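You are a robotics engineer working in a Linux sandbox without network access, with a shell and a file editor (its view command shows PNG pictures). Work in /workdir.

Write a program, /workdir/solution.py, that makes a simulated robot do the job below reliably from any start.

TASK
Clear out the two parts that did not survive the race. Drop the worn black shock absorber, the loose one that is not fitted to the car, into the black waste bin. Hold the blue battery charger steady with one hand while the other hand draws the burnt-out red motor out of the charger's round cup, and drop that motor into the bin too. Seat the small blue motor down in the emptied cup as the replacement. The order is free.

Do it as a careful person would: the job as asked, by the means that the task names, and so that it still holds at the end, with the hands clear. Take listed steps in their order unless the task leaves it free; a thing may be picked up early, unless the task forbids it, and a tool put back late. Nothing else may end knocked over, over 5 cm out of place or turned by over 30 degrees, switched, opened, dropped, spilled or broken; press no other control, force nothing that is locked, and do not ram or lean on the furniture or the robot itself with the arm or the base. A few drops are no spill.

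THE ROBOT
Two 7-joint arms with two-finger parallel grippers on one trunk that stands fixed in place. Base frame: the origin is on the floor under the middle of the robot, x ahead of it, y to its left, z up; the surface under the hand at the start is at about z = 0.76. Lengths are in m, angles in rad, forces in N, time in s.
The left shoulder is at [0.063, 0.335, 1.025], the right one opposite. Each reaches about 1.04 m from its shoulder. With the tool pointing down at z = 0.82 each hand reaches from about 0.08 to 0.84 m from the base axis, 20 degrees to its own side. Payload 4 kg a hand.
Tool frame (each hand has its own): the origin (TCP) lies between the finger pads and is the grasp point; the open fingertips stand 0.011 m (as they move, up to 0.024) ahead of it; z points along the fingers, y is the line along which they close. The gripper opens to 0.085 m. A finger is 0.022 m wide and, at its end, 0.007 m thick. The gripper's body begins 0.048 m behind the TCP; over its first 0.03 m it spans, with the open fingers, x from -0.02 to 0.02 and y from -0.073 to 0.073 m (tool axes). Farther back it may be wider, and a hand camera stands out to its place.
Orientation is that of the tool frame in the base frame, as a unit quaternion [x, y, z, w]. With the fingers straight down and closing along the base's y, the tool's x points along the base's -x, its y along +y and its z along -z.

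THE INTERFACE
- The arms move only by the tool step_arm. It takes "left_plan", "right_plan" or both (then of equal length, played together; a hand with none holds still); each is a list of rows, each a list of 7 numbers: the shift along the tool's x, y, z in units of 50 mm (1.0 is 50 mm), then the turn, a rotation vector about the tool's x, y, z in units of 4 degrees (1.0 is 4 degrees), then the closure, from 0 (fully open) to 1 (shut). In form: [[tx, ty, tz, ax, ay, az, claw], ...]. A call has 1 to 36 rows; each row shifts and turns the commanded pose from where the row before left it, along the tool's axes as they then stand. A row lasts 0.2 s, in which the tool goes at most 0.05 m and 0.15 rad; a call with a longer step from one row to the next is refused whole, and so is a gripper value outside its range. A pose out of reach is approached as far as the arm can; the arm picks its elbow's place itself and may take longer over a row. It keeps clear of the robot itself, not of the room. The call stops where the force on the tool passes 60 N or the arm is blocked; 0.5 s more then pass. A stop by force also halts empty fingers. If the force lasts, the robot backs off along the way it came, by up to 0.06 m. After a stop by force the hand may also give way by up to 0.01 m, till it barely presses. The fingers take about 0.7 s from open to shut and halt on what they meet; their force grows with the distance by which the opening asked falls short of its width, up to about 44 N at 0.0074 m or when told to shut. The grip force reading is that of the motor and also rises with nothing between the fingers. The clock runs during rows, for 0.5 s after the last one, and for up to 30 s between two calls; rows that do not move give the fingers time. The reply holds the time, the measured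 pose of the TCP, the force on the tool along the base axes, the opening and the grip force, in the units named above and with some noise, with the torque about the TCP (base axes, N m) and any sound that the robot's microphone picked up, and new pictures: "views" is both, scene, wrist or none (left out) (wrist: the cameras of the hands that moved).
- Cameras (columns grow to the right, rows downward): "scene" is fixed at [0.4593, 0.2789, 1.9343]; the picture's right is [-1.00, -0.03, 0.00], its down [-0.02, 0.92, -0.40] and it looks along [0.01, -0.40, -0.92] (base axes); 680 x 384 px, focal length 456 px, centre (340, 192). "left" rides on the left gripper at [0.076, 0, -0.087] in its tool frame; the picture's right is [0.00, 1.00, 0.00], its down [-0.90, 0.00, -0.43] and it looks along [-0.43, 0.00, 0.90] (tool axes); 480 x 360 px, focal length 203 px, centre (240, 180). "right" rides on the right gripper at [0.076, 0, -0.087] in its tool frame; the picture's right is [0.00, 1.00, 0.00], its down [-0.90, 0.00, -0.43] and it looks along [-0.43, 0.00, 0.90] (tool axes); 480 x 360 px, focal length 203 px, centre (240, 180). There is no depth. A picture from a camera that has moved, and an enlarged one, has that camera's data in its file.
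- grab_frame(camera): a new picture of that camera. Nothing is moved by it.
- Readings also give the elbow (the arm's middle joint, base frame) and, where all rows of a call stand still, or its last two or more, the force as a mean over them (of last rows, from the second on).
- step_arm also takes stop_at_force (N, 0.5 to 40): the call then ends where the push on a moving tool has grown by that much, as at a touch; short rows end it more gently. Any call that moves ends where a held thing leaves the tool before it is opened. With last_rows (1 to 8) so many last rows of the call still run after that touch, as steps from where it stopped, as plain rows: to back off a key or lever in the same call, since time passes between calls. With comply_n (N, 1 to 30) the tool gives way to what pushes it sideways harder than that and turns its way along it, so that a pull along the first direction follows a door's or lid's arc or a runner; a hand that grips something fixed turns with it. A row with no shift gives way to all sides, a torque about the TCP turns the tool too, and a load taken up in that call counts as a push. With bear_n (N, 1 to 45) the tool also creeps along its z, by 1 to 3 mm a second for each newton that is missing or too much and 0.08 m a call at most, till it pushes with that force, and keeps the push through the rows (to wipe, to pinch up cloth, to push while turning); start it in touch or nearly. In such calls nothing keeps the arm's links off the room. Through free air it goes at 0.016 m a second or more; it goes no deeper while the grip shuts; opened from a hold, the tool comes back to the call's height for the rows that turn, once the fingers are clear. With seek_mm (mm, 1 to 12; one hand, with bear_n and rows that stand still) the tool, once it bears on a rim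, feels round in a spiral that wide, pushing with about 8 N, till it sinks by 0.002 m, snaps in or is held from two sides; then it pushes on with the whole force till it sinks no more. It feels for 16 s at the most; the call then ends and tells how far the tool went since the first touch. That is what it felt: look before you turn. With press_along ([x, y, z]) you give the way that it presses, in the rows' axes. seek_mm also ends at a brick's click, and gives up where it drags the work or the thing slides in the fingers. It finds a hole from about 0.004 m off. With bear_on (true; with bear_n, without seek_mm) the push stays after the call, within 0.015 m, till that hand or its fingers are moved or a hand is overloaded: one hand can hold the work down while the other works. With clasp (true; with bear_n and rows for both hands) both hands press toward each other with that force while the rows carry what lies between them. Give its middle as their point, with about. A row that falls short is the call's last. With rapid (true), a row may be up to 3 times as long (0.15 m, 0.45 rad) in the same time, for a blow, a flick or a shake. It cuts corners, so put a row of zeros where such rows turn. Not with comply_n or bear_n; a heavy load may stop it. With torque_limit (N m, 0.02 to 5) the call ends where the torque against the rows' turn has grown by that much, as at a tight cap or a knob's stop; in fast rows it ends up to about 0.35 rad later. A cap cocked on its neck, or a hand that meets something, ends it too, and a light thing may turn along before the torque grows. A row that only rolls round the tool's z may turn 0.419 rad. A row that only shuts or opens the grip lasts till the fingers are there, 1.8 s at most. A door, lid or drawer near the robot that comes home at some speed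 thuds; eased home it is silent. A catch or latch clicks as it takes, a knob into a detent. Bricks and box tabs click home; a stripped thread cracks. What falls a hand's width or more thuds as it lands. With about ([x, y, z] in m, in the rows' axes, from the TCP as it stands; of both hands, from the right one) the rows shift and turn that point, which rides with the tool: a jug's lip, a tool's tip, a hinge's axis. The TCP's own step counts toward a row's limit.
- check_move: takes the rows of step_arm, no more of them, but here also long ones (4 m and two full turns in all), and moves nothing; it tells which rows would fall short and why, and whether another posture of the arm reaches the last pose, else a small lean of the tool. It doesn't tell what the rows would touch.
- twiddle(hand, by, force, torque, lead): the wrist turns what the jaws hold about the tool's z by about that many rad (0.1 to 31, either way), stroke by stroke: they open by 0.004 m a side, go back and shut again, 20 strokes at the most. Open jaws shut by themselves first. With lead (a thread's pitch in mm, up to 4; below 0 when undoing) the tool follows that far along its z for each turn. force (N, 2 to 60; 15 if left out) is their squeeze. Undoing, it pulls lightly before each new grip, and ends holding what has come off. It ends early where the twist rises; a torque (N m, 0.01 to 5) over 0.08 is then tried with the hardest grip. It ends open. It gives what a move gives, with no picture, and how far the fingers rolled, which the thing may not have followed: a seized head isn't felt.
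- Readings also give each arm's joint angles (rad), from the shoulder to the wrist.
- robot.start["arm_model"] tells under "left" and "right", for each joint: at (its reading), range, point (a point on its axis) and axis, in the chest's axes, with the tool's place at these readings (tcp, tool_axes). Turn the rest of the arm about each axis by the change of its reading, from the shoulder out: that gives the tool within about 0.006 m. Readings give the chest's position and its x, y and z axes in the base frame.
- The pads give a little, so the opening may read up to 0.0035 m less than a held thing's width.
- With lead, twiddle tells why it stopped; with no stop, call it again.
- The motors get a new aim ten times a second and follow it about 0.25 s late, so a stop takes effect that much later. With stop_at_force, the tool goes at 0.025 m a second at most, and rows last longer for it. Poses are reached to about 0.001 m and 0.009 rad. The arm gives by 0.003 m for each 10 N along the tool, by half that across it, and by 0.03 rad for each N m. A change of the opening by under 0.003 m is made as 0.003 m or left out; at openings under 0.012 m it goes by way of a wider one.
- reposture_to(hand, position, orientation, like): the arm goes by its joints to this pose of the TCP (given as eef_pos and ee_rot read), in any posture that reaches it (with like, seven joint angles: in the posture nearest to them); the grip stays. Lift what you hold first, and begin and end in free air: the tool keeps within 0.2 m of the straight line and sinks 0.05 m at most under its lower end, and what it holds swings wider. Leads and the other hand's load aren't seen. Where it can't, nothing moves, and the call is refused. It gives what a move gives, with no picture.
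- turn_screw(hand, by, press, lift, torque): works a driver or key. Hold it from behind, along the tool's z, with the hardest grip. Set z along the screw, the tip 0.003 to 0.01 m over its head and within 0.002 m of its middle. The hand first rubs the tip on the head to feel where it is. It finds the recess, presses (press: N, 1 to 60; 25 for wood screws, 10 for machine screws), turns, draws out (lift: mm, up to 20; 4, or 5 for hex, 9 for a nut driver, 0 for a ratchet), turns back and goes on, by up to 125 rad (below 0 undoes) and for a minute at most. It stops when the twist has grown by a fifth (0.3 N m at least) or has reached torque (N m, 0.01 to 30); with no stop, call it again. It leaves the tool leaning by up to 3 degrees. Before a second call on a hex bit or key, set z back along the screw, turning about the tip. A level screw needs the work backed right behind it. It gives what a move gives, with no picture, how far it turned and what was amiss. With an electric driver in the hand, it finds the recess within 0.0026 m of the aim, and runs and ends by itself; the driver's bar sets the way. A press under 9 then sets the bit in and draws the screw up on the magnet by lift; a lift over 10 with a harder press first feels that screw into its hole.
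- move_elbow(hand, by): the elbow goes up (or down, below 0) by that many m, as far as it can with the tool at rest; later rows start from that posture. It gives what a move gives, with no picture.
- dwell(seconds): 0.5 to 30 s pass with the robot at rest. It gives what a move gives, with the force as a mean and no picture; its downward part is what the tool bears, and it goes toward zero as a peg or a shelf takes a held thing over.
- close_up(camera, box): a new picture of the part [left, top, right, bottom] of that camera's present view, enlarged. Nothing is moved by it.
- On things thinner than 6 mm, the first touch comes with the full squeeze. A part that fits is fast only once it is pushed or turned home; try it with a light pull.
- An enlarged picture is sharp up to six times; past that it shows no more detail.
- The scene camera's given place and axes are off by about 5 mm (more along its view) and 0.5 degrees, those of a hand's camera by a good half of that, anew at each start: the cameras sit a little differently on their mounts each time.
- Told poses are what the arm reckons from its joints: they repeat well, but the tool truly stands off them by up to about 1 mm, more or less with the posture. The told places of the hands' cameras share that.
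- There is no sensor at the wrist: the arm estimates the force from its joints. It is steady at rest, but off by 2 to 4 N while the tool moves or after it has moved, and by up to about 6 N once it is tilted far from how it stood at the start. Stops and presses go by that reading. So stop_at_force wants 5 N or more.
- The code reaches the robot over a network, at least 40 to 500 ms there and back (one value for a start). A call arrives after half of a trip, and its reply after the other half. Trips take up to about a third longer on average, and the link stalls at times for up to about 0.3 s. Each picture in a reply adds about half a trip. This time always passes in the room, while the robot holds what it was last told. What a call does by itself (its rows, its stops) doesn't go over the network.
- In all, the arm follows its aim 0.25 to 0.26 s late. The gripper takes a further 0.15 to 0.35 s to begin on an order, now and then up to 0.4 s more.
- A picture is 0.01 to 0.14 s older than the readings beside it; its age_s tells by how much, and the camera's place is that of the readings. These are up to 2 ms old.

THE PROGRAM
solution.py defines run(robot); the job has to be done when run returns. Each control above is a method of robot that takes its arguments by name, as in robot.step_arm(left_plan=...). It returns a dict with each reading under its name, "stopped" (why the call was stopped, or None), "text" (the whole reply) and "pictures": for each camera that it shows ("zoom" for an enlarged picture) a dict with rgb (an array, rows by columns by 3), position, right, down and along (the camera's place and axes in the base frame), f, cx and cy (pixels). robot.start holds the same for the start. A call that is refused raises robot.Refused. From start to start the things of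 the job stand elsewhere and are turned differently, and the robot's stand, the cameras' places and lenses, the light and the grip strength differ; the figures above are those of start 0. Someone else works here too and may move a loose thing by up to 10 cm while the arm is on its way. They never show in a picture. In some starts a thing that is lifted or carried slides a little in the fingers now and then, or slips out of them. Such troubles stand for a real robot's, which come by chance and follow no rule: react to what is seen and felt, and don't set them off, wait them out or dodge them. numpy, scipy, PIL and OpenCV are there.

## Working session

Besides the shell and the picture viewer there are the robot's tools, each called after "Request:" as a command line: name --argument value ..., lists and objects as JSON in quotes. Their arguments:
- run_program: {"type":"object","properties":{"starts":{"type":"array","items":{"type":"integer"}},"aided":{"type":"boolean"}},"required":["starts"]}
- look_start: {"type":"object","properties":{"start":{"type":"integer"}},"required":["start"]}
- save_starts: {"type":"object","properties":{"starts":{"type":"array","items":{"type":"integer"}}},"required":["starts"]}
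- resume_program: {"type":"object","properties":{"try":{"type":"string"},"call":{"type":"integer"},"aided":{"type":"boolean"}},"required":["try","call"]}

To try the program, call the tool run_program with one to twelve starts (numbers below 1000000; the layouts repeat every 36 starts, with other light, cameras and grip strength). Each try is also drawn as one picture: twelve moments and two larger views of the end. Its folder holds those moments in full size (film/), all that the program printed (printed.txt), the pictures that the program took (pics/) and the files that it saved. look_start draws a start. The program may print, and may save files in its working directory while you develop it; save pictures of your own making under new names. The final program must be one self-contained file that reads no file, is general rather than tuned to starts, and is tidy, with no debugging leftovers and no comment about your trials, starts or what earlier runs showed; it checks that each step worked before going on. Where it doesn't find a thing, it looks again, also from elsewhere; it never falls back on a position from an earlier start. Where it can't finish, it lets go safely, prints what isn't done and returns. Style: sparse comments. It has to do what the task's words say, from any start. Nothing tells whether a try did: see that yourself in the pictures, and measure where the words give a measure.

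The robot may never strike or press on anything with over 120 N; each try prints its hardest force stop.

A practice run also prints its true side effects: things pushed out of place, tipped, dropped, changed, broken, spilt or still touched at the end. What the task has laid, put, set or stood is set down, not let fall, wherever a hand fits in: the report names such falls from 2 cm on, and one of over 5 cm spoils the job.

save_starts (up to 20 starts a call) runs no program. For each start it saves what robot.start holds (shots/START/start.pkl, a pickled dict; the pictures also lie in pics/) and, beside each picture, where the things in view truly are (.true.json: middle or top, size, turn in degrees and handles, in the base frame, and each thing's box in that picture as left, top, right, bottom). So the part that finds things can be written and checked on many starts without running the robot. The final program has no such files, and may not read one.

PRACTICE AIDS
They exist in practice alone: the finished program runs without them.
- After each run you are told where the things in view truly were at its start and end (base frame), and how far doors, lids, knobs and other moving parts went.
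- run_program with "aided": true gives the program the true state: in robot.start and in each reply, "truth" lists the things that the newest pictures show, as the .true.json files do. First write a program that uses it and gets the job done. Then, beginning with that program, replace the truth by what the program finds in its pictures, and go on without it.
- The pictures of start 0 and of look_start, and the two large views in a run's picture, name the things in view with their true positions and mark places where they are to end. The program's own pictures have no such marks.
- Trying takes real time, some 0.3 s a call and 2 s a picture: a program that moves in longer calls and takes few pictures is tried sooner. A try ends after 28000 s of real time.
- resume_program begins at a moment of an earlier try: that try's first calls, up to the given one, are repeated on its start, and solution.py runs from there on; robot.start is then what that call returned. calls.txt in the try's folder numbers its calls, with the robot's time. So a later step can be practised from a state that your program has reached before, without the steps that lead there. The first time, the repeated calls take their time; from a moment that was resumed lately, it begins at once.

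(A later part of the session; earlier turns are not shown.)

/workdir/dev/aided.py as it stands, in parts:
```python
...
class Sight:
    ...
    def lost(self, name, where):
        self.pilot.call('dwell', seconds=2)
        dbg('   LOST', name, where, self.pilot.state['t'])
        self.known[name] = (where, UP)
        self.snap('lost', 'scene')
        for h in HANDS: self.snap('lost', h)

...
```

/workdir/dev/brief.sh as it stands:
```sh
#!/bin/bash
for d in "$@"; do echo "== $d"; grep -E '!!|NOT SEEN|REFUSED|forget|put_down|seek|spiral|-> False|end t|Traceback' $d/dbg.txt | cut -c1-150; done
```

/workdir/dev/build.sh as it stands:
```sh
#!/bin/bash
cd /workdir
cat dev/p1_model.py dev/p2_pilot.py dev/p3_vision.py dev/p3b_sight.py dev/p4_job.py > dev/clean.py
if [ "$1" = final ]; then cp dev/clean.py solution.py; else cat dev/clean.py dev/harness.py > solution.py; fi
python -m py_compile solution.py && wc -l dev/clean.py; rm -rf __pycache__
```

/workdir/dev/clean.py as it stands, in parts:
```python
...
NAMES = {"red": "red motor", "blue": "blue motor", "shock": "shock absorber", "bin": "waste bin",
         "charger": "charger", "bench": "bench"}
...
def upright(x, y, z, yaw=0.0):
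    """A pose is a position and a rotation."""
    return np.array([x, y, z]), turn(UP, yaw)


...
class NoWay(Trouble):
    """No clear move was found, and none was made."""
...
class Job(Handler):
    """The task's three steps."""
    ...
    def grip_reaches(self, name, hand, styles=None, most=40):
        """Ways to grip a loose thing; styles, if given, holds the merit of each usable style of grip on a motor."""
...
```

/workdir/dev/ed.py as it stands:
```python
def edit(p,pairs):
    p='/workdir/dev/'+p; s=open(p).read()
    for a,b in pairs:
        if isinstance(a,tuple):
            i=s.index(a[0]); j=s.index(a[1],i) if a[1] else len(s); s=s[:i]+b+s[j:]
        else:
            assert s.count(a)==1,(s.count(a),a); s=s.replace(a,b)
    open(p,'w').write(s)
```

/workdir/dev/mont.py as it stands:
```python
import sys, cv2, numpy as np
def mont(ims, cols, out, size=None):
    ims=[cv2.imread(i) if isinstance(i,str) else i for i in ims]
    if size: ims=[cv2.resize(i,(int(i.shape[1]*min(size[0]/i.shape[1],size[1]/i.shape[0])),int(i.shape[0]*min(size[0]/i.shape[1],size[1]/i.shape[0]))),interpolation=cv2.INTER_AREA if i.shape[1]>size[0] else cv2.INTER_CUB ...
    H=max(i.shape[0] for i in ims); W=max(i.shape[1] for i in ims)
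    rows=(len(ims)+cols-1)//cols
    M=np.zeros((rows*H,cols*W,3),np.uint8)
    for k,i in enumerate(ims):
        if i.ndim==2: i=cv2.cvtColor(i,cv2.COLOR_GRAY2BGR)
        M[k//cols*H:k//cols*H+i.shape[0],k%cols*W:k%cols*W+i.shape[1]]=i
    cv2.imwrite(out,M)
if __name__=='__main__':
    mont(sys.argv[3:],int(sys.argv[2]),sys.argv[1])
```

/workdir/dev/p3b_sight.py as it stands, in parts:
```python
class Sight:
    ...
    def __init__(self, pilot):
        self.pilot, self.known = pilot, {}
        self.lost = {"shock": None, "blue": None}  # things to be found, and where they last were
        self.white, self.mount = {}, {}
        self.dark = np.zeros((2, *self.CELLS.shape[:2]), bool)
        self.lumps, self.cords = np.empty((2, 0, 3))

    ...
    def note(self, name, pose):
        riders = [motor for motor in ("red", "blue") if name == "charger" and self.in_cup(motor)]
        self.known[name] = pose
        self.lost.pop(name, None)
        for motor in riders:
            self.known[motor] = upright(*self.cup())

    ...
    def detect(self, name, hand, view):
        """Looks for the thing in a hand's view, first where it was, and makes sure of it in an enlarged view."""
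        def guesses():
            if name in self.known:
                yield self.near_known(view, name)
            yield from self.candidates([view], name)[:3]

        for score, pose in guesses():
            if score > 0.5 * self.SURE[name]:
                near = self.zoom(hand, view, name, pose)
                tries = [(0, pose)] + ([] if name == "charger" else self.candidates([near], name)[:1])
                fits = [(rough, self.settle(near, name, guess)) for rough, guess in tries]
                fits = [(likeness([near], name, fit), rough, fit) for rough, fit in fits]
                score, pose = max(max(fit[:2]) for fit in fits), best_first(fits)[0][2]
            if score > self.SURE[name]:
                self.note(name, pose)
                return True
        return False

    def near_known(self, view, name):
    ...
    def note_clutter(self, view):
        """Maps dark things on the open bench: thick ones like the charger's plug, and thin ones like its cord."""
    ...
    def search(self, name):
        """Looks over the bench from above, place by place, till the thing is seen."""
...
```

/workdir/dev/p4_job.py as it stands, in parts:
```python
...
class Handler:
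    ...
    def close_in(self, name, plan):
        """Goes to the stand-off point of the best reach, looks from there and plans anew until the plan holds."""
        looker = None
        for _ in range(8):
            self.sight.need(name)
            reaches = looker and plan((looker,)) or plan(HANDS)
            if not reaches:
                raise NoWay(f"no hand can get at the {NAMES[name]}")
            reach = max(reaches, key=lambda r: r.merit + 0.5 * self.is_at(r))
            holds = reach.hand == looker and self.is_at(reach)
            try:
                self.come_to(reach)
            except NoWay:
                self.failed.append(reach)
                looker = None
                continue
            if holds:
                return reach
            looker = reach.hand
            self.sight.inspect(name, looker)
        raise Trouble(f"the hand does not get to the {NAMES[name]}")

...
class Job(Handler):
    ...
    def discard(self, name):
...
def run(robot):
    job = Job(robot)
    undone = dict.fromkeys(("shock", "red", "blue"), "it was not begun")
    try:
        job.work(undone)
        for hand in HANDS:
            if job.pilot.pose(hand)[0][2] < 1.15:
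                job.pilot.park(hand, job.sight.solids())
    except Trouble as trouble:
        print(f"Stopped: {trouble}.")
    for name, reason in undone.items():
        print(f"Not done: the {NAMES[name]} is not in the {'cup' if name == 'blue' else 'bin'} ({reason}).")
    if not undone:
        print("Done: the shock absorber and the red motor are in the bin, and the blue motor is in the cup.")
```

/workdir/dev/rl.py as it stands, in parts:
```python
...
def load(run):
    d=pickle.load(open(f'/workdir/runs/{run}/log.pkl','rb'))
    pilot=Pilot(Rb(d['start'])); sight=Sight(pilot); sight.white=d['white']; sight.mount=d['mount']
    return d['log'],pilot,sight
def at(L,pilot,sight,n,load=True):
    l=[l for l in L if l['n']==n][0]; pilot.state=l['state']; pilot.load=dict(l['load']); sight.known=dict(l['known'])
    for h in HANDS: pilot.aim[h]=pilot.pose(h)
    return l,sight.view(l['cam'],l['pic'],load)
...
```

```bash
cd /workdir/dev; cat > /tmp/e1.py <<'E'
from ed import edit
edit('p4_job.py',[("""            if not reaches:
                raise NoWay(f"no hand can get at the {NAMES[name]}")
""","""            if not reaches and name in self.sight.glimpsed:
                self.sight.search(name)
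                continue
            if not reaches:
                raise NoWay(f"no hand can get at the {NAMES[name]}")
"""),('("shock", "red", "blue"), "it was not begun"','("red", "shock", "blue"), "it was not begun"')])
edit('p3b_sight.py',[("""        self.white, self.mount = {}, {}
""","""        self.glimpsed = set()  # things seen only in passing
        self.white, self.mount = {}, {}
"""),("""        self.lost.pop(name, None)
        for motor""","""        self.lost.pop(name, None)
        self.glimpsed.discard(name)
        for motor"""),("""                    self.note(name, pose)
        self.note_clutter(view)
""","""                    self.note(name, pose)
                    self.glimpsed.add(name)
        self.note_clutter(view)
""")])
E
PYTHONPATH=. python /tmp/e1.py; ./build.sh; cd ..; sed -n '/^seat_blue/,$p' runs/029_start122/dbg.txt | cut -c1-150
```

```text
1836 dev/clean.py
seat_blue  t=129
 pick_up blue t=129
  close_in blue t=129
   come_to l [0.810 0.157 0.822] az20 t20 w60 m2.4 t=129
   = blue pic26 [0.814 0.157 0.800] ax[0.00 0.00 1.00] err[-1.3 -0.8 0.0] true yaw116 tilt0
   come_to l [0.810 0.156 0.822] az20 t20 w60 m2.5 t=140
  pinch l [0.810 0.156 0.822] az20 t20 w60 m2.5 t=145
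   -> width 0.0357
  # step_arm 155.6 ['stopped in row 7 (left hand): the held thing left the tool; the commanded pose is now the measured one']
  !! Upset the blue motor slipped out of the fingers
seat_blue  t=160
 search blue t=160
  look_down_on [0.811 0.156 0.793] t=160
   -> left
  = blue pic31 [0.815 0.154 0.800] ax[0.00 0.00 1.00] err[-2.0 -1.2 0.0] true yaw118 tilt0
 pick_up blue t=163
  close_in blue t=163
   come_to l [0.811 0.155 0.822] az-10 t25 w60 m2.3 t=163
   = blue pic33 [0.815 0.155 0.800] ax[0.00 0.00 1.00] err[-1.6 -0.4 0.0] true yaw118 tilt0
   come_to l [0.811 0.155 0.822] az-10 t25 w60 m2.4 t=177
  pinch l [0.811 0.155 0.822] az-10 t25 w60 m2.4 t=182
   -> width 0.0357
 hover  t=192
  carry  t=192
   # step_arm 194.4 ['stopped in row 6 (left hand): the held thing left the tool; the commanded pose is now the measured one']
   !! Upset the blue motor slipped out of the fingers
seat_blue  t=199
 search blue t=199
  look_down_on [0.735 0.134 0.793] t=199
   -> left
  = blue pic38 [0.707 0.149 0.778] ax[-1.00 0.02 0.00] err[-3.1 -0.8 0.0] true yaw89 tilt90
 search charger t=202
  forget charger pic38
  look_down_on [0.475 0.104 0.793] t=202
   -> left
  = charger pic41 [0.472 0.121 0.800] yaw-96 err[-3.2 -0.4] true yaw-95 tilt0
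 pick_up blue t=207
  close_in blue t=207
   come_to l [0.687 0.150 0.785] az-1 t45 w60 m1.4 t=207
   = blue pic43 [0.707 0.151 0.778] ax[-1.00 0.01 -0.00] err[-2.9 0.8 0.0] true yaw89 tilt90
   come_to l [0.687 0.151 0.785] az-1 t45 w60 m1.6 t=223
  pinch l [0.687 0.151 0.785] az-1 t45 w60 m1.6 t=228
   -> width 0.0357
 hover  t=238
  carry  t=238
   -> [0.445 0.075 0.909] tilt 45
 lower_into_cup  t=245
  in_hand  t=245
   -> pic47 moved [-1.8 -0.2 5.7] [0.444 0.063 0.887] ax[0.00 -0.00 1.00] err[-0.6 -5.2 -0.9] true yaw-163 tilt0
  # step_arm 250.5 ["stopped in row 3 (left hand): the force on the tool changed by as much as was asked; the commanded pose now lies on the row's lin
  # step_arm 257.4 ['the left tool went since the first touch: [0.0016, -0.0032, -0.0109]', 'stopped in row 4 (left hand): it sank and bears again, or
  -> True base [0.4476 0.0659 0.8078] F[-0.4 -0.9 0.2]
 = blue pic48 [0.447 0.065 0.835] ax[-0.03 -0.02 1.00] err[1.8 -2.8 -53.2] true yaw-163 tilt0
 = charger pic50 [0.476 0.118 0.800] yaw-95 err[0.9 -3.0] true yaw-95 tilt0
 = blue pic51 [0.447 0.060 0.827] ax[0.00 0.00 1.00] err[-0.9 -9.9 -2.0] true yaw-164 tilt0
park left t=261
park right t=266
end t 268.2 cpu 54
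```

Request:
run_program --starts '[127,128,129,130,131,132,133,134,135,136,137,138]' --aided true

```text
start 127: the program ran to its end; ended at 205 s after 103 calls; force stops 0; side effects: none; picture: runs/030_start127/film.png
truly, at the start (base frame, m): shock absorber middle [0.834, -0.028, 0.781], turned -90.0 degrees; waste bin middle [0.413, -0.165, 0.895], turned -25.0 degrees; battery charger middle [0.462, 0.202, 0.79], turned 159.0 degrees; electric motor middle [0.419, 0.242, 0.829], turned 159.0 degrees; electric motor middle [0.937, 0.249, 0.8], turned -1.0 degrees; charger motor cup top [0.419, 0.242, 0.802], turned 159.0 degrees
truly, at the end (base frame, m): shock absorber middle [0.421, -0.224, 0.771], turned 118.0 degrees; waste bin middle [0.413, -0.165, 0.895], turned -25.0 degrees; battery charger middle [0.462, 0.202, 0.79], turned 159.0 degrees; electric motor middle [0.411, -0.157, 0.782], turned 61.0 degrees; electric motor middle [0.417, 0.243, 0.829], turned 54.0 degrees; charger mode dial middle [0.523, 0.236, 0.81], turned to 0.0 degrees (shut 0.0, open 120.0); motor shaft middle [0.417, 0.243, 0.836], turned to -0.0 degrees (shut 0.0, open 360.0); charger start key middle [0.477, 0.255, 0.802], slid to -0.0 (shut 0.0, open 0.002)
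truly, parts that move: charger mode dial turns from 0 (shut) to 120 (open) degrees: 0 at the start, 0 to 0 on the way, 0 at the end; charger start key slides from 0 (shut) to 2 (open) mm: -0 at the start, -0 to -0 on the way, -0 at the end; upper washers drawer slides from 0 (shut) to 125 (open) mm: 0 at the start, 0 to 0 on the way, 0 at the end; upper wheel nuts drawer slides from 0 (shut) to 125 (open) mm: 0 at the start, 0 to 0 on the way, 0 at the end; drive pins drawer slides from 0 (shut) to 125 (open) mm: 0 at the start, 0 to 0 on the way, 0 at the end; upper bearings drawer slides from 0 (shut) to 125 (open) mm: 0 at the start, 0 to 0 on the way, 0 at the end; front right car wheel turns from 0 (shut) to 360 (open) degrees: -0 at the start, -0 to -0 on the way, -0 at the end; front suspension arm turns from 0 (shut) to 6 (open) degrees: -0 at the start, -0 to -0 on the way, -0 at the end
Done: the shock absorber and the red motor are in the bin, and the blue motor is in the cup.

start 128: the program ran to its end; ended at 214 s after 100 calls; force stops 0; side effects: none; picture: runs/030_start128/film.png
truly, at the start (base frame, m): shock absorber middle [0.834, -0.128, 0.781], turned -90.0 degrees; waste bin middle [0.407, -0.223, 0.895], turned -116.0 degrees; battery charger middle [0.514, 0.046, 0.79], turned -180.0 degrees; electric motor middle [0.459, 0.068, 0.829], turned -180.0 degrees; electric motor middle [0.948, 0.14, 0.8], turned -78.0 degrees; charger motor cup top [0.459, 0.068, 0.802], turned -180.0 degrees; charger start key middle [0.509, 0.101, 0.802], slid to -0.0 (shut 0.0, open 0.002)
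truly, at the end (base frame, m): shock absorber middle [0.339, -0.202, 0.772], turned 42.0 degrees; waste bin middle [0.407, -0.223, 0.895], turned -116.0 degrees; battery charger middle [0.514, 0.046, 0.79], turned -180.0 degrees; electric motor middle [0.391, -0.224, 0.782], turned 96.0 degrees; electric motor middle [0.459, 0.068, 0.829], turned -173.0 degrees; upper washers drawer middle [0.93, 0.269, 1.008], slid to 0.0 (shut 0.0, open 0.125); lower washers drawer middle [0.93, 0.269, 0.935], slid to 0.0 (shut 0.0, open 0.125); sponge middle [0.59, 0.33, 0.776]; battery pack middle [0.668, 0.32, 0.771], turned -82.0 degrees; paint brush middle [0.5, 0.34, 0.768], turned -90.0 degrees
truly, parts that move: charger start key slides from 0 (shut) to 2 (open) mm: -0 at the start, -0 to -0 on the way, -0 at the end; lower washers drawer slides from 0 (shut) to 125 (open) mm: 0 at the start, 0 to 0 on the way, 0 at the end; upper washers drawer slides from 0 (shut) to 125 (open) mm: 0 at the start, 0 to 0 on the way, 0 at the end; motor shaft turns from 0 (shut) to 360 (open) degrees: -0 at the start, -0 to -0 on the way, -0 at the end; charger mode dial turns from 0 (shut) to 120 (open) degrees: 0 at the start, 0 to 0 on the way, 0 at the end; motor shaft turns from 0 (shut) to 360 (open) degrees: 0 at the start, 0 to 0 on the way, -0 at the end; motor shaft turns from 0 (shut) to 360 (open) degrees: -0 at the start, -0 to -0 on the way, -0 at the end; front right car wheel turns from 0 (shut) to 360 (open) degrees: -0 at the start, -0 to -0 on the way, -0 at the end
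Done: the shock absorber and the red motor are in the bin, and the blue motor is in the cup.

start 129: the program ran to its end; ended at 202 s after 109 calls; force stops 0; side effects: none; picture: runs/030_start129/film.png
truly, at the start (base frame, m): shock absorber middle [0.834, 0.022, 0.781], turned -90.0 degrees; waste bin middle [0.359, -0.08, 0.895], turned -9.0 degrees; battery charger middle [0.635, 0.143, 0.79], turned -113.0 degrees; electric motor middle [0.593, 0.101, 0.829], turned -113.0 degrees; electric motor middle [0.859, 0.222, 0.8], turned 38.0 degrees; charger motor cup top [0.593, 0.101, 0.802], turned -113.0 degrees
truly, at the end (base frame, m): shock absorber middle [0.421, -0.149, 0.772], turned -84.0 degrees; waste bin middle [0.441, -0.11, 0.895], turned -10.0 degrees; battery charger middle [0.635, 0.143, 0.79], turned -113.0 degrees; electric motor middle [0.491, -0.149, 0.782], turned 171.0 degrees; electric motor middle [0.594, 0.102, 0.829], turned 18.0 degrees; charger motor cup top [0.593, 0.101, 0.802], turned -113.0 degrees; motor shaft middle [0.594, 0.102, 0.836], turned to -0.0 degrees (shut 0.0, open 360.0); charger mode dial middle [0.603, 0.206, 0.81], turned to 0.0 degrees (shut 0.0, open 120.0); charger start key middle [0.583, 0.16, 0.802], slid to -0.0 (shut 0.0, open 0.002); battery charger cord middle [0.745, 0.085, 0.799]
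truly, parts that move: motor shaft turns from 0 (shut) to 360 (open) degrees: 0 at the start, 0 to 5.3 on the way, -0 at the end; charger mode dial turns from 0 (shut) to 120 (open) degrees: 0 at the start, 0 to 0 on the way, 0 at the end; charger start key slides from 0 (shut) to 2 (open) mm: -0 at the start, -0 to -0 on the way, -0 at the end; motor shaft turns from 0 (shut) to 360 (open) degrees: 0 at the start, 0 to 0 on the way, 0 at the end; motor shaft turns from 0 (shut) to 360 (open) degrees: 0 at the start, 0 to 0 on the way, 0 at the end; front right car wheel turns from 0 (shut) to 360 (open) degrees: -0 at the start, -0 to -0 on the way, -0 at the end; upper washers drawer slides from 0 (shut) to 125 (open) mm: 0 at the start, 0 to 0 on the way, 0 at the end; rear right car wheel turns from 0 (shut) to 360 (open) degrees: -0 at the start, -0 to -0 on the way, -0 at the end
Done: the shock absorber and the red motor are in the bin, and the blue motor is in the cup.

start 130: the program ran to its end; ended at 167 s after 94 calls; force stops 0; side effects: none; picture: runs/030_start130/film.png
truly, at the start (base frame, m): shock absorber middle [0.834, -0.078, 0.781], turned -90.0 degrees; waste bin middle [0.399, -0.192, 0.895], turned -129.0 degrees; battery charger middle [0.408, 0.152, 0.79], turned -111.0 degrees; electric motor middle [0.368, 0.108, 0.829], turned -111.0 degrees; electric motor middle [0.959, 0.187, 0.8], turned 106.0 degrees; charger motor cup top [0.368, 0.108, 0.802], turned -111.0 degrees; charger mode dial middle [0.374, 0.213, 0.81], turned to 0.0 degrees (shut 0.0, open 120.0); charger start key middle [0.355, 0.167, 0.802], slid to -0.0 (shut 0.0, open 0.002)
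truly, at the end (base frame, m): shock absorber middle [0.437, -0.17, 0.771], turned -148.0 degrees; waste bin middle [0.399, -0.192, 0.895], turned -129.0 degrees; battery charger middle [0.408, 0.152, 0.79], turned -111.0 degrees; electric motor middle [0.396, -0.209, 0.782], turned -123.0 degrees; electric motor middle [0.368, 0.109, 0.829], turned -20.0 degrees; upper washers drawer middle [0.93, 0.319, 1.008], slid to 0.0 (shut 0.0, open 0.125); upper wheel nuts drawer middle [0.93, 0.416, 1.008], slid to 0.0 (shut 0.0, open 0.125); drive pins drawer middle [0.93, 0.513, 1.008], slid to 0.0 (shut 0.0, open 0.125); lower washers drawer middle [0.93, 0.319, 0.935], slid to 0.0 (shut 0.0, open 0.125); lower wheel nuts drawer middle [0.93, 0.416, 0.935], slid to 0.0 (shut 0.0, open 0.125); sponge middle [0.59, 0.38, 0.776]; battery pack middle [0.668, 0.37, 0.771], turned -82.0 degrees; shocks drawer middle [0.93, 0.513, 0.935], slid to 0.0 (shut 0.0, open 0.125)
truly, parts that move: charger mode dial turns from 0 (shut) to 120 (open) degrees: 0 at the start, 0 to 0 on the way, 0 at the end; charger start key slides from 0 (shut) to 2 (open) mm: -0 at the start, -0 to -0 on the way, -0 at the end; lower washers drawer slides from 0 (shut) to 125 (open) mm: 0 at the start, 0 to 0 on the way, 0 at the end; motor shaft turns from 0 (shut) to 360 (open) degrees: -0 at the start, -0 to -0 on the way, 0 at the end; front right car wheel turns from 0 (shut) to 360 (open) degrees: -0 at the start, -0 to -0 on the way, -0 at the end; front left car wheel turns from 0 (shut) to 360 (open) degrees: -0 at the start, -0 to -0 on the way, -0 at the end; spur gear turns from 0 (shut) to 360 (open) degrees: -0 at the start, -0 to -0 on the way, -0 at the end; rear right car wheel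 turns from 0 (shut) to 360 (open) degrees: -0 at the start, -0 to -0 on the way, -0 at the end
Done: the shock absorber and the red motor are in the bin, and the blue motor is in the cup.

start 131: the program ran to its end; ended at 165 s after 93 calls; force stops 0; side effects: alu spacer tipped; picture: runs/030_start131/film.png
truly, at the start (base frame, m): shock absorber middle [0.884, -0.128, 0.781], turned -90.0 degrees; waste bin middle [0.369, -0.281, 0.895], turned 20.0 degrees; battery charger middle [0.6, 0.036, 0.79], turned -107.0 degrees; electric motor middle [0.563, -0.01, 0.829], turned -107.0 degrees; electric motor middle [0.857, 0.106, 0.8], turned 171.0 degrees; charger motor cup top [0.563, -0.01, 0.802], turned -107.0 degrees
truly, at the end (base frame, m): shock absorber middle [0.351, -0.311, 0.772], turned 120.0 degrees; waste bin middle [0.369, -0.282, 0.895], turned 20.0 degrees; battery charger middle [0.6, 0.036, 0.79], turned -107.0 degrees; electric motor middle [0.563, -0.01, 0.829], turned 156.0 degrees; charger motor cup top [0.563, -0.01, 0.802], turned -107.0 degrees; motor shaft middle [0.563, -0.01, 0.836], turned to 0.0 degrees (shut 0.0, open 360.0); charger mode dial middle [0.561, 0.095, 0.81], turned to 0.0 degrees (shut 0.0, open 120.0); charger start key middle [0.546, 0.047, 0.802], slid to -0.0 (shut 0.0, open 0.002); front right car wheel middle [0.706, -0.227, 0.793], turned to -0.0 degrees (shut 0.0, open 360.0); front suspension arm middle [0.701, -0.262, 0.782], turned to -0.0 degrees (shut 0.0, open 6.0); battery charger cord middle [0.75, -0.031, 0.796]
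truly, parts that move: lower washers drawer slides from 0 (shut) to 125 (open) mm: 0 at the start, 0 to 0 on the way, 0 at the end; upper washers drawer slides from 0 (shut) to 125 (open) mm: 0 at the start, 0 to 0 on the way, 0 at the end; upper bearings drawer slides from 0 (shut) to 125 (open) mm: 0 at the start, 0 to 0 on the way, 0 at the end; lower bearings drawer slides from 0 (shut) to 125 (open) mm: 0 at the start, 0 to 0 on the way, 0 at the end; motor shaft turns from 0 (shut) to 360 (open) degrees: -0 at the start, -0 to 0.6 on the way, 0 at the end; charger mode dial turns from 0 (shut) to 120 (open) degrees: 0 at the start, 0 to 0 on the way, 0 at the end; charger start key slides from 0 (shut) to 2 (open) mm: -0 at the start, -0 to -0 on the way, -0 at the end; motor shaft turns from 0 (shut) to 360 (open) degrees: 0 at the start, 0 to 0 on the way, 0 at the end
Done: the shock absorber and the red motor are in the bin, and the blue motor is in the cup.

start 132: the program ran to its end; ended at 187 s after 98 calls; force stops 0; side effects: none; picture: runs/030_start132/film.png
truly, at the start (base frame, m): shock absorber middle [0.834, -0.078, 0.781], turned -90.0 degrees; waste bin middle [0.34, -0.255, 0.895], turned 80.0 degrees; battery charger middle [0.45, 0.149, 0.79], turned -157.0 degrees; electric motor middle [0.391, 0.147, 0.829], turned -157.0 degrees; electric motor middle [0.789, 0.151, 0.8], turned -26.0 degrees; charger motor cup top [0.391, 0.147, 0.802], turned -157.0 degrees; charger start key middle [0.424, 0.197, 0.802], slid to -0.0 (shut 0.0, open 0.002); charger mode dial middle [0.47, 0.216, 0.81], turned to 0.0 degrees (shut 0.0, open 120.0)
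truly, at the end (base frame, m): waste bin middle [0.338, -0.256, 0.895], turned 80.0 degrees; battery charger middle [0.45, 0.149, 0.79], turned -157.0 degrees; electric motor middle [0.392, 0.147, 0.829], turned -111.0 degrees; charger motor cup top [0.391, 0.147, 0.802], turned -157.0 degrees; spray bottle trigger middle [0.835, -0.522, 0.985], turned to -0.0 degrees (shut 0.0, open 20.0); oil bottle cap middle [0.755, -0.53, 0.863], turned -90.0 degrees; measuring cup middle [0.67, -0.525, 0.79], turned -90.0 degrees; shock oil bottle middle [0.755, -0.53, 0.814], turned -90.0 degrees; battery pack middle [0.575, -0.56, 0.771], turned -87.0 degrees; shocks drawer middle [0.93, 0.513, 0.935], slid to 0.0 (shut 0.0, open 0.125); battery pack middle [0.505, -0.57, 0.771], turned -94.0 degrees; sponge middle [0.59, 0.38, 0.776]; spray bottle middle [0.872, -0.522, 0.895], turned 0.0 degrees
truly, parts that move: charger start key slides from 0 (shut) to 2 (open) mm: -0 at the start, -0 to -0 on the way, -0 at the end; charger mode dial turns from 0 (shut) to 120 (open) degrees: 0 at the start, 0 to 0 on the way, 0 at the end; lower washers drawer slides from 0 (shut) to 125 (open) mm: 0 at the start, 0 to 0 on the way, 0 at the end; upper washers drawer slides from 0 (shut) to 125 (open) mm: 0 at the start, 0 to 0 on the way, 0 at the end; upper bearings drawer slides from 0 (shut) to 125 (open) mm: 0 at the start, 0 to 0 on the way, 0 at the end; lower bearings drawer slides from 0 (shut) to 125 (open) mm: 0 at the start, 0 to 0 on the way, 0 at the end; motor shaft turns from 0 (shut) to 360 (open) degrees: -0 at the start, -5.4 to -0 on the way, 0 at the end; front right car wheel turns from 0 (shut) to 360 (open) degrees: -0 at the start, -0 to -0 on the way, -0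 at the end
Done: the shock absorber and the red motor are in the bin, and the blue motor is in the cup.

start 133: the program ran to its end; ended at 165 s after 95 calls; force stops 0; side effects: none; picture: runs/030_start133/film.png
truly, at the start (base frame, m): shock absorber middle [0.834, -0.078, 0.781], turned -90.0 degrees; waste bin middle [0.3, -0.217, 0.895], turned -152.0 degrees; battery charger middle [0.603, 0.134, 0.79], turned -57.0 degrees; electric motor middle [0.615, 0.076, 0.829], turned -57.0 degrees; electric motor middle [0.778, 0.133, 0.8], turned -169.0 degrees; charger motor cup top [0.615, 0.076, 0.802], turned -57.0 degrees; charger mode dial middle [0.533, 0.142, 0.81], turned to 0.0 degrees (shut 0.0, open 120.0)
truly, at the end (base frame, m): waste bin middle [0.3, -0.218, 0.895], turned -152.0 degrees; battery charger middle [0.603, 0.134, 0.79], turned -57.0 degrees; electric motor middle [0.614, 0.078, 0.829], turned -169.0 degrees; charger motor cup top [0.615, 0.076, 0.802], turned -57.0 degrees; spray bottle trigger middle [0.835, -0.522, 0.985], turned to -0.0 degrees (shut 0.0, open 20.0); motor shaft middle [0.615, 0.078, 0.836], turned to 0.0 degrees (shut 0.0, open 360.0); oil bottle cap middle [0.755, -0.53, 0.863], turned -90.0 degrees; charger mode dial middle [0.533, 0.142, 0.81], turned to 0.0 degrees (shut 0.0, open 120.0); charger start key middle [0.56, 0.1, 0.802], slid to -0.0 (shut 0.0, open 0.002); measuring cup middle [0.67, -0.525, 0.79], turned -90.0 degrees; battery pack middle [0.575, -0.56, 0.771], turned -87.0 degrees; shock oil bottle middle [0.755, -0.53, 0.814], turned -90.0 degrees; battery pack middle [0.505, -0.57, 0.771], turned -94.0 degrees; battery charger cord middle [0.745, 0.061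, 0.79]; spray bottle middle [0.872, -0.522, 0.895], turned 0.0 degrees
truly, parts that move: charger mode dial turns from 0 (shut) to 120 (open) degrees: 0 at the start, 0 to 0 on the way, 0 at the end; motor shaft turns from 0 (shut) to 360 (open) degrees: 0 at the start, -4.2 to 0 on the way, 0 at the end; lower washers drawer slides from 0 (shut) to 125 (open) mm: 0 at the start, 0 to 0 on the way, 0 at the end; upper washers drawer slides from 0 (shut) to 125 (open) mm: 0 at the start, 0 to 0 on the way, 0 at the end; upper bearings drawer slides from 0 (shut) to 125 (open) mm: 0 at the start, 0 to 0 on the way, 0 at the end; lower bearings drawer slides from 0 (shut) to 125 (open) mm: 0 at the start, 0 to 0 on the way, 0 at the end; charger start key slides from 0 (shut) to 2 (open) mm: -0 at the start, -0 to -0 on the way, -0 at the end; motor shaft turns from 0 (shut) to 360 (open) degrees: 0 at the start, 0 to 0 on the way, 0 at the end
Done: the shock absorber and the red motor are in the bin, and the blue motor is in the cup.

start 134: the program ran to its end; ended at 265 s after 142 calls; force stops 0; side effects: none; picture: runs/030_start134/film.png
truly, at the start (base frame, m): shock absorber middle [0.834, -0.028, 0.781], turned -90.0 degrees; waste bin middle [0.423, -0.206, 0.895], turned 95.0 degrees; battery charger middle [0.45, 0.201, 0.79], turned 126.0 degrees; electric motor middle [0.436, 0.258, 0.829], turned 126.0 degrees; electric motor middle [0.966, 0.23, 0.8], turned 64.0 degrees; charger motor cup top [0.436, 0.258, 0.802], turned 126.0 degrees; charger plug middle [0.35, 0.131, 0.78], turned -113.0 degrees
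truly, at the end (base frame, m): shock absorber middle [0.416, -0.251, 0.772], turned 68.0 degrees; waste bin middle [0.423, -0.205, 0.895], turned 95.0 degrees; battery charger middle [0.45, 0.201, 0.79], turned 126.0 degrees; electric motor middle [0.406, -0.155, 0.782], turned -163.0 degrees; electric motor middle [0.436, 0.259, 0.829], turned 130.0 degrees; charger motor cup top [0.436, 0.258, 0.802], turned 126.0 degrees; charger mode dial middle [0.521, 0.196, 0.81], turned to 0.0 degrees (shut 0.0, open 120.0); motor shaft middle [0.436, 0.259, 0.836], turned to -0.0 degrees (shut 0.0, open 360.0); charger start key middle [0.492, 0.237, 0.802], slid to -0.0 (shut 0.0, open 0.002)
truly, parts that move: charger mode dial turns from 0 (shut) to 120 (open) degrees: 0 at the start, 0 to 0 on the way, 0 at the end; charger start key slides from 0 (shut) to 2 (open) mm: -0 at the start, -0 to -0 on the way, -0 at the end; front right car wheel turns from 0 (shut) to 360 (open) degrees: -0 at the start, -0 to -0 on the way, -0 at the end; front suspension arm turns from 0 (shut) to 6 (open) degrees: -0 at the start, -0 to -0 on the way, -0 at the end; front suspension arm turns from 0 (shut) to 6 (open) degrees: -0 at the start, -0 to -0 on the way, -0 at the end; motor shaft turns from 0 (shut) to 360 (open) degrees: 0 at the start, 0 to 0.1 on the way, -0 at the end; front suspension arm turns from 0 (shut) to 6 (open) degrees: -0 at the start, -0 to -0 on the way, -0 at the end; front left car wheel turns from 0 (shut) to 360 (open) degrees: -0 at the start, -0 to -0 on the way, -0 at the end
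Done: the shock absorber and the red motor are in the bin, and the blue motor is in the cup.

start 135: the program ran to its end; ended at 206 s after 100 calls; force stops 0; side effects: none; picture: runs/030_start135/film.png
truly, at the start (base frame, m): shock absorber middle [0.884, -0.028, 0.781], turned -90.0 degrees; waste bin middle [0.431, -0.204, 0.895], turned -77.0 degrees; battery charger middle [0.701, 0.114, 0.79], turned 93.0 degrees; electric motor middle [0.719, 0.17, 0.829], turned 93.0 degrees; electric motor middle [0.992, 0.262, 0.8], turned 7.0 degrees; charger motor cup top [0.72, 0.17, 0.802], turned 93.0 degrees
truly, at the end (base frame, m): shock absorber middle [0.379, -0.251, 0.772], turned -49.0 degrees; waste bin middle [0.431, -0.203, 0.895], turned -77.0 degrees; battery charger middle [0.701, 0.114, 0.79], turned 93.0 degrees; electric motor middle [0.461, -0.153, 0.782], turned 175.0 degrees; electric motor middle [0.992, 0.262, 0.8], turned 7.0 degrees; charger motor cup top [0.72, 0.17, 0.802], turned 93.0 degrees; upper washers drawer middle [0.98, 0.369, 1.008], slid to 0.0 (shut 0.0, open 0.125); M3 washer middle [0.938, 0.383, 0.918], turned -90.0 degrees; upper wheel nuts drawer middle [0.98, 0.466, 1.008], slid to 0.0 (shut 0.0, open 0.125); sponge middle [0.64, 0.43, 0.776]; lower washers drawer middle [0.98, 0.369, 0.935], slid to 0.0 (shut 0.0, open 0.125); battery pack middle [0.718, 0.42, 0.771], turned -82.0 degrees; paint brush middle [0.55, 0.44, 0.768], turned -90.0 degrees
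truly, parts that move: charger mode dial turns from 0 (shut) to 120 (open) degrees: 0 at the start, 0 to 0 on the way, 0 at the end; charger start key slides from 0 (shut) to 2 (open) mm: -0 at the start, -0 to -0 on the way, -0 at the end; motor shaft turns from 0 (shut) to 360 (open) degrees: 0 at the start, -4.7 to 0 on the way, 0 at the end; front right car wheel turns from 0 (shut) to 360 (open) degrees: -0 at the start, -0 to -0 on the way, -0 at the end; right steering hub turns from -18 (shut) to 18 (open) degrees: -0 at the start, -0 to -0 on the way, -0 at the end; motor shaft turns from 0 (shut) to 360 (open) degrees: 0 at the start, 0 to 0 on the way, 0 at the end; motor shaft turns from 0 (shut) to 360 (open) degrees: 0 at the start, 0 to 0 on the way, 0 at the end; front suspension arm turns from 0 (shut) to 6 (open) degrees: -0 at the start, -0 to -0 on the way, -0 at the end
Not done: the blue motor is not in the cup (no hand can get at the blue motor).

start 136: the program ran to its end; ended at 193 s after 98 calls; force stops 0; side effects: none; picture: runs/030_start136/film.png
truly, at the start (base frame, m): shock absorber middle [0.834, -0.028, 0.781], turned -90.0 degrees; waste bin middle [0.396, -0.2, 0.895], turned 155.0 degrees; battery charger middle [0.524, 0.212, 0.79], turned 167.0 degrees; electric motor middle [0.475, 0.245, 0.829], turned 167.0 degrees; electric motor middle [0.866, 0.258, 0.8], turned 92.0 degrees; charger motor cup top [0.475, 0.245, 0.802], turned 167.0 degrees
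truly, at the end (base frame, m): shock absorber middle [0.397, -0.245, 0.771], turned -35.0 degrees; waste bin middle [0.396, -0.198, 0.895], turned 156.0 degrees; battery charger middle [0.524, 0.212, 0.79], turned 168.0 degrees; electric motor middle [0.396, -0.143, 0.782], turned -175.0 degrees; electric motor middle [0.475, 0.244, 0.829], turned 121.0 degrees; charger motor cup top [0.475, 0.245, 0.802], turned 168.0 degrees; spray bottle trigger middle [0.835, -0.472, 0.985], turned to -0.0 degrees (shut 0.0, open 20.0); oil bottle cap middle [0.755, -0.48, 0.863], turned -90.0 degrees; motor shaft middle [0.475, 0.244, 0.836], turned to 0.0 degrees (shut 0.0, open 360.0); charger mode dial middle [0.58, 0.255, 0.81], turned to 0.0 degrees (shut 0.0, open 120.0); charger start key middle [0.531, 0.267, 0.802], slid to -0.0 (shut 0.0, open 0.002); measuring cup middle [0.67, -0.475, 0.79], turned -90.0 degrees; battery pack middle [0.575, -0.51, 0.771], turned -87.0 degrees; charger plug middle [0.473, 0.08, 0.781], turned -90.0 degrees; shock oil bottle middle [0.755, -0.48, 0.814], turned -90.0 degrees; battery pack middle [0.505, -0.52, 0.771], turned -94.0 degrees
truly, parts that move: charger mode dial turns from 0 (shut) to 120 (open) degrees: 0 at the start, 0 to 0 on the way, 0 at the end; motor shaft turns from 0 (shut) to 360 (open) degrees: -0 at the start, -2.1 to -0 on the way, 0 at the end; upper washers drawer slides from 0 (shut) to 125 (open) mm: 0 at the start, 0 to 0 on the way, 0 at the end; upper wheel nuts drawer slides from 0 (shut) to 125 (open) mm: 0 at the start, 0 to 0 on the way, 0 at the end; lower washers drawer slides from 0 (shut) to 125 (open) mm: 0 at the start, 0 to 0 on the way, 0 at the end; drive pins drawer slides from 0 (shut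) to 125 (open) mm: 0 at the start, 0 to 0 on the way, 0 at the end; lower wheel nuts drawer slides from 0 (shut) to 125 (open) mm: 0 at the start, 0 to 0 on the way, 0 at the end; upper bearings drawer slides from 0 (shut) to 125 (open) mm: 0 at the start, 0 to 0 on the way, 0 at the end
Done: the shock absorber and the red motor are in the bin, and the blue motor is in the cup.

start 137: the program ran to its end; ended at 179 s after 91 calls; force stops 0; side effects: none; picture: runs/030_start137/film.png
truly, at the start (base frame, m): shock absorber middle [0.834, 0.322, 0.781], turned -90.0 degrees; waste bin middle [0.292, 0.123, 0.895], turned 23.0 degrees; battery charger middle [0.625, 0.47, 0.79], turned 159.0 degrees; electric motor middle [0.581, 0.51, 0.829], turned 159.0 degrees; electric motor middle [0.987, 0.623, 0.8], turned -31.0 degrees; charger motor cup top [0.581, 0.51, 0.802], turned 159.0 degrees
truly, at the end (base frame, m): shock absorber middle [0.22, 0.115, 0.772], turned 103.0 degrees; waste bin middle [0.293, 0.12, 0.895], turned 23.0 degrees; battery charger middle [0.625, 0.463, 0.79], turned 156.0 degrees; electric motor middle [0.295, 0.069, 0.782], turned -120.0 degrees; electric motor middle [0.987, 0.623, 0.8], turned -31.0 degrees; charger motor cup top [0.584, 0.506, 0.802], turned 156.0 degrees; spray bottle trigger middle [0.835, -0.122, 0.985], turned to -0.0 degrees (shut 0.0, open 20.0); oil bottle cap middle [0.755, -0.13, 0.863], turned -90.0 degrees; measuring cup middle [0.67, -0.125, 0.79], turned -90.0 degrees; front right car wheel middle [0.656, 0.223, 0.793], turned to -0.0 degrees (shut 0.0, open 360.0); charger mode dial middle [0.688, 0.494, 0.81], turned to 0.0 degrees (shut 0.0, open 120.0);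 battery pack middle [0.575, -0.16, 0.771], turned -87.0 degrees; shock oil bottle middle [0.755, -0.13, 0.814], turned -90.0 degrees; right steering hub middle [0.659, 0.207, 0.792], turned to -0.0 degrees (shut -18.0, open 18.0); battery pack middle [0.505, -0.17, 0.771], turned -94.0 degrees; front suspension arm middle [0.651, 0.188, 0.782], turned to -0.0 degrees (shut 0.0, open 6.0)
truly, parts that move: charger mode dial turns from 0 (shut) to 120 (open) degrees: 0 at the start, 0 to 0 on the way, 0 at the end; front right car wheel turns from 0 (shut) to 360 (open) degrees: -0 at the start, -0 to -0 on the way, -0 at the end; front suspension arm turns from 0 (shut) to 6 (open) degrees: -0 at the start, -0 to -0 on the way, -0 at the end; motor shaft turns from 0 (shut) to 360 (open) degrees: -0 at the start, -3.2 to -0 on the way, -0 at the end; charger start key slides from 0 (shut) to 2 (open) mm: -0 at the start, -0 to -0 on the way, -0 at the end; right steering hub turns from -18 (shut) to 18 (open) degrees: -0 at the start, -0 to -0 on the way, -0 at the end; rear right car wheel turns from 0 (shut) to 360 (open) degrees: -0 at the start, -0 to -0 on the way, -0 at the end; rear suspension arm turns from 0 (shut) to 6 (open) degrees: -0 at the start, -0 to -0 on the way, -0 at the end
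Not done: the blue motor is not in the cup (no hand can get at the blue motor).

start 138: the program ran to its end; ended at 196 s after 95 calls; force stops 0; side effects: none; picture: runs/030_start138/film.png
truly, at the start (base frame, m): shock absorber middle [0.834, -0.078, 0.781], turned -90.0 degrees; waste bin middle [0.397, -0.27, 0.895], turned 154.0 degrees; battery charger middle [0.47, 0.085, 0.79], turned 131.0 degrees; electric motor middle [0.45, 0.141, 0.829], turned 131.0 degrees; electric motor middle [0.779, 0.108, 0.8], turned -148.0 degrees; charger motor cup top [0.45, 0.141, 0.802], turned 131.0 degrees; charger plug middle [0.394, 0.004, 0.781], turned -89.0 degrees
truly, at the end (base frame, m): shock absorber middle [0.373, -0.285, 0.772], turned -119.0 degrees; waste bin middle [0.397, -0.27, 0.895], turned 154.0 degrees; battery charger middle [0.47, 0.085, 0.79], turned 131.0 degrees; electric motor middle [0.376, -0.206, 0.793], turned 172.0 degrees; electric motor middle [0.45, 0.14, 0.829], turned -112.0 degrees; charger motor cup top [0.45, 0.141, 0.802], turned 131.0 degrees; motor shaft middle [0.45, 0.14, 0.836], turned to -0.0 degrees (shut 0.0, open 360.0); charger mode dial middle [0.54, 0.087, 0.81], turned to 0.0 degrees (shut 0.0, open 120.0); charger start key middle [0.508, 0.125, 0.802], slid to -0.0 (shut 0.0, open 0.002); front right car wheel middle [0.656, -0.177, 0.793], turned to -0.0 degrees (shut 0.0, open 360.0); right steering hub middle [0.659, -0.193, 0.792], turned to -0.0 degrees (shut -18.0, open 18.0); front suspension arm middle [0.651, -0.212, 0.782], turned to -0.0 degrees (shut 0.0, open 6.0); upper washers drawer middle [0.93, 0.319, 1.008], slid to 0.0 (shut 0.0, open 0.125); left steering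 hub middle [0.65, -0.311, 0.792], turned to -0.0 degrees (shut -18.0, open 18.0); front suspension arm middle [0.645, -0.291, 0.782], turned to -0.0 degrees (shut 0.0, open 6.0)
truly, parts that move: motor shaft turns from 0 (shut) to 360 (open) degrees: -0 at the start, -0.1 to -0 on the way, -0 at the end; charger mode dial turns from 0 (shut) to 120 (open) degrees: 0 at the start, 0 to 0 on the way, 0 at the end; charger start key slides from 0 (shut) to 2 (open) mm: -0 at the start, -0 to -0 on the way, -0 at the end; motor shaft turns from 0 (shut) to 360 (open) degrees: -0 at the start, -0 to -0 on the way, -0 at the end; motor shaft turns from 0 (shut) to 360 (open) degrees: 0 at the start, 0 to 0 on the way, 0 at the end; front right car wheel turns from 0 (shut) to 360 (open) degrees: -0 at the start, -0 to -0 on the way, -0 at the end; right steering hub turns from -18 (shut) to 18 (open) degrees: -0 at the start, -0 to -0 on the way, -0 at the end; front suspension arm turns from 0 (shut) to 6 (open) degrees: -0 at the start, -0 to -0 on the way, -0 at the end
Done: the shock absorber and the red motor are in the bin, and the blue motor is in the cup.
```

```bash
cd /workdir; dev/brief.sh runs/030_start{127,128,129,130,131,132,133,134,136,138}; for s in 135 137; do echo == $s; grep -E "= blue|lumps|NoWay|orient|bench" runs/030_start$s/dbg.txt | cut -c1-130 | tail -12; done; cat > dev/q16.py <<'E'
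import sys; A=sys.argv[1:]; sys.argv=sys.argv[:1]
exec(open('/workdir/dev/rl.py').read().split("if __name__")[0])
L,pilot,sight=load(A[0]); n=int(A[1]) if A[1]!='last' else L[-1]['n']; l,v=at(L,pilot,sight,n); sight.lumps,sight.cords=l['clutter']
job=Job.__new__(Job); job.pilot,job.sight,job.failed=pilot,sight,[]; job.hand=job.held=None
if len(A)>2: sight.known['blue']=upright(*eval(A[2]))
print({k:np.round(p[0],3).tolist() for k,p in sight.known.items()}); print(np.round(sight.lumps[:,:2],3).tolist())
print('all',len(job.grip_reaches('blue','left')))
lu=sight.lumps; sight.lumps=lu[:0]; print('no lumps',len(job.grip_reaches('blue','left')))
cr=closing_room; closing_room=lambda p,*a: np.ones(len(p)); print('no lumps, no closing',len(job.grip_reaches('blue','left')))
sight.lumps=lu; print('no closing',len(job.grip_reaches('blue','left')))
E
python dev/q16.py 030_start135 last "(0.992,0.262,0.773)";  python dev/q16.py 030_start137 last "(0.987,0.623,0.773)"
```

```text
== runs/030_start127
REFUSED reposture_to was refused: it found no way there; nothing moved {'position': '[0.752 0.035 1.519]', 'like': '[0.660 0.539 0.851 0.813 1.380 -0.
REFUSED reposture_to was refused: it found no way there; nothing moved {'position': '[0.752 0.035 1.519]', 'like': '[0.660 0.539 0.851 0.813 1.380 -0.
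end t 205.1 cpu 37
== runs/030_start128
    forget shock pic15
    !! NoWay there is no clear way for the right arm
end t 213.5 cpu 43
== runs/030_start129
   !! Upset the blue motor slipped out of the fingers
end t 201.4 cpu 46
== runs/030_start130
    forget shock pic15
end t 166.5 cpu 36
== runs/030_start131
 NOT SEEN blue pic4
end t 165.4 cpu 37
== runs/030_start132
 NOT SEEN blue pic4
end t 187.2 cpu 39
== runs/030_start133
 NOT SEEN blue pic4
    forget shock pic16
end t 164.5 cpu 36
== runs/030_start134
  !! Upset the blue motor slipped out of the fingers
  !! Upset the blue motor slipped out of the fingers
end t 265.3 cpu 66
== runs/030_start136
REFUSED reposture_to was refused: it found no way there; nothing moved {'position': '[0.804 0.129 1.465]', 'like': '[0.743 0.697 0.260 0.680 1.294 0.2
end t 193.1 cpu 36
== runs/030_start138
end t 195.7 cpu 40
== 135
  = blue pic29 [0.992 0.261 0.800] ax[0.00 0.00 1.00] err[0.4 -0.7 0.0] true yaw7 tilt0
  lumps 4 [0.872 0.080 0.795] [0.876 0.096 0.795] cords 54
   = blue pic31 [0.993 0.261 0.800] ax[0.00 0.00 1.00] err[0.6 -0.7 0.0] true yaw7 tilt0
   lumps 5 [0.872 0.080 0.795] [0.972 0.296 0.795] cords 54
   !! NoWay no hand can get at the blue motor
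   !! NoWay no hand can get at the blue motor
  = blue pic34 [0.993 0.261 0.800] ax[0.00 0.00 1.00] err[0.5 -0.6 0.0] true yaw7 tilt0
   !! NoWay no hand can get at the blue motor
   !! NoWay no hand can get at the blue motor
  = blue pic37 [0.992 0.261 0.800] ax[0.00 0.00 1.00] err[0.4 -0.7 0.0] true yaw7 tilt0
   !! NoWay no hand can get at the blue motor
   !! NoWay no hand can get at the blue motor
== 137
   !! NoWay no hand can get at the blue motor
  = blue pic27 [0.986 0.623 0.800] ax[0.00 0.00 1.00] err[-0.8 0.2 0.0] true yaw-31 tilt0
  lumps 12 [0.552 0.340 0.795] [0.956 0.648 0.795] cords 40
   !! NoWay no hand can get at the blue motor
   !! NoWay no hand can get at the blue motor
  = blue pic30 [0.986 0.623 0.800] ax[0.00 0.00 1.00] err[-0.8 0.1 0.0] true yaw-31 tilt0
  lumps 17 [0.552 0.340 0.795] [0.952 0.648 0.795] cords 41
   !! NoWay no hand can get at the blue motor
   !! NoWay no hand can get at the blue motor
  = blue pic33 [0.986 0.623 0.800] ax[0.00 0.00 1.00] err[-0.8 0.2 0.0] true yaw-31 tilt0
   !! NoWay no hand can get at the blue motor
   !! NoWay no hand can get at the blue motor
{'bench': [0.938, 0.126, 0.76], 'bin': [0.432, -0.204, 0.76], 'charger': [0.704, 0.115, 0.8], 'blue': [0.992, 0.262, 0.773]}
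[[0.872, 0.088], [0.876, 0.08], [0.876, 0.084], [0.876, 0.096], [0.964, 0.296]]
all 0
no lumps 28
no lumps, no closing 28
no closing 0
{'bench': [0.888, 0.477, 0.76], 'bin': [0.293, 0.12, 0.76], 'charger': [0.625, 0.473, 0.8], 'blue': [0.987, 0.623, 0.773]}
[[0.556, 0.34], [0.552, 0.348], [0.564, 0.34], [0.564, 0.348], [0.72, 0.424], [0.724, 0.432], [0.728, 0.444], [0.732, 0.44], [0.732, 0.444], [0.732, 0.456], [0.888, 0.648], [0.9, 0.648], [0.912, 0.648], [0.924, 0.648], [0.936, 0.648], [0.952, 0.644], [0.948, 0.648]]
all 0
no lumps 9
no lumps, no closing 9
no closing 0
```

```bash
cd /workdir; python dev/rl.py 030_start135 30 030_start137 26 29 030_start131 9 19 21; grep -E "come_to|pinch|carry|->|park|look_down" runs/030_start131/dbg.txt | cut -c1-110
```

```text
 -> bench [0.944 0.028 0.760] 0 [0.370 -0.290 0.760] yaw0 err[1.0 -9.0] true yaw20 tilt0 [0.605 0.037 0.800] y
 look_down_on [0.894 -0.022 0.793] t=0
  -> left
 look_down_on [0.944 0.128 0.793] t=13
  -> left
   come_to l [0.663 0.097 0.827] az164 t5v w22 m6.1 t=16
   come_to l [0.658 0.095 0.827] az163 t5v w22 m6.1 t=26
  pinch l [0.658 0.095 0.827] az163 t5v w22 m6.1 t=29
   -> width 0.0040
   come_to r [0.563 -0.013 0.851] az110 t20 w60 m1.4 t=37
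   come_to r [0.565 -0.014 0.849] az110 t20 w60 m1.6 t=43
  pinch r [0.565 -0.014 0.849] az110 t20 w60 m1.6 t=46
   -> width 0.0352
  carry  t=58
   -> [0.370 -0.290 1.100] tilt 0
   -> [0.369 -0.302 0.850]
  look_down_on [0.892 -0.024 0.793] t=75
   -> left
   come_to r [0.875 -0.132 0.800] az42 t45 w46 m-2.1 t=80
   come_to r [0.874 -0.133 0.800] az41 t45 w46 m-1.8 t=90
  pinch r [0.874 -0.133 0.800] az41 t45 w46 m-1.8 t=93
   -> width 0.0160
  carry  t=102
   -> [0.369 -0.282 1.100] tilt 0
   -> [0.369 -0.281 0.970]
   come_to l [0.854 0.107 0.822] az-20 t25 w60 m2.4 t=118
   come_to l [0.854 0.108 0.822] az-20 t25 w60 m2.5 t=132
  pinch l [0.854 0.108 0.822] az-20 t25 w60 m2.5 t=138
   -> width 0.0352
  carry  t=147
   -> [0.558 -0.008 0.911] tilt 25
   -> pic30 moved [-1.7 -1.1 3.6] [0.563 -0.009 0.885] ax[0.00 -0.00 1.00] err[0.7 0.7 0.2] true yaw156 tilt0
  -> True base [0.5651 -0.0096 0.8019] F[1.1 1.6 1.8]
park left t=159
park right t=163
```

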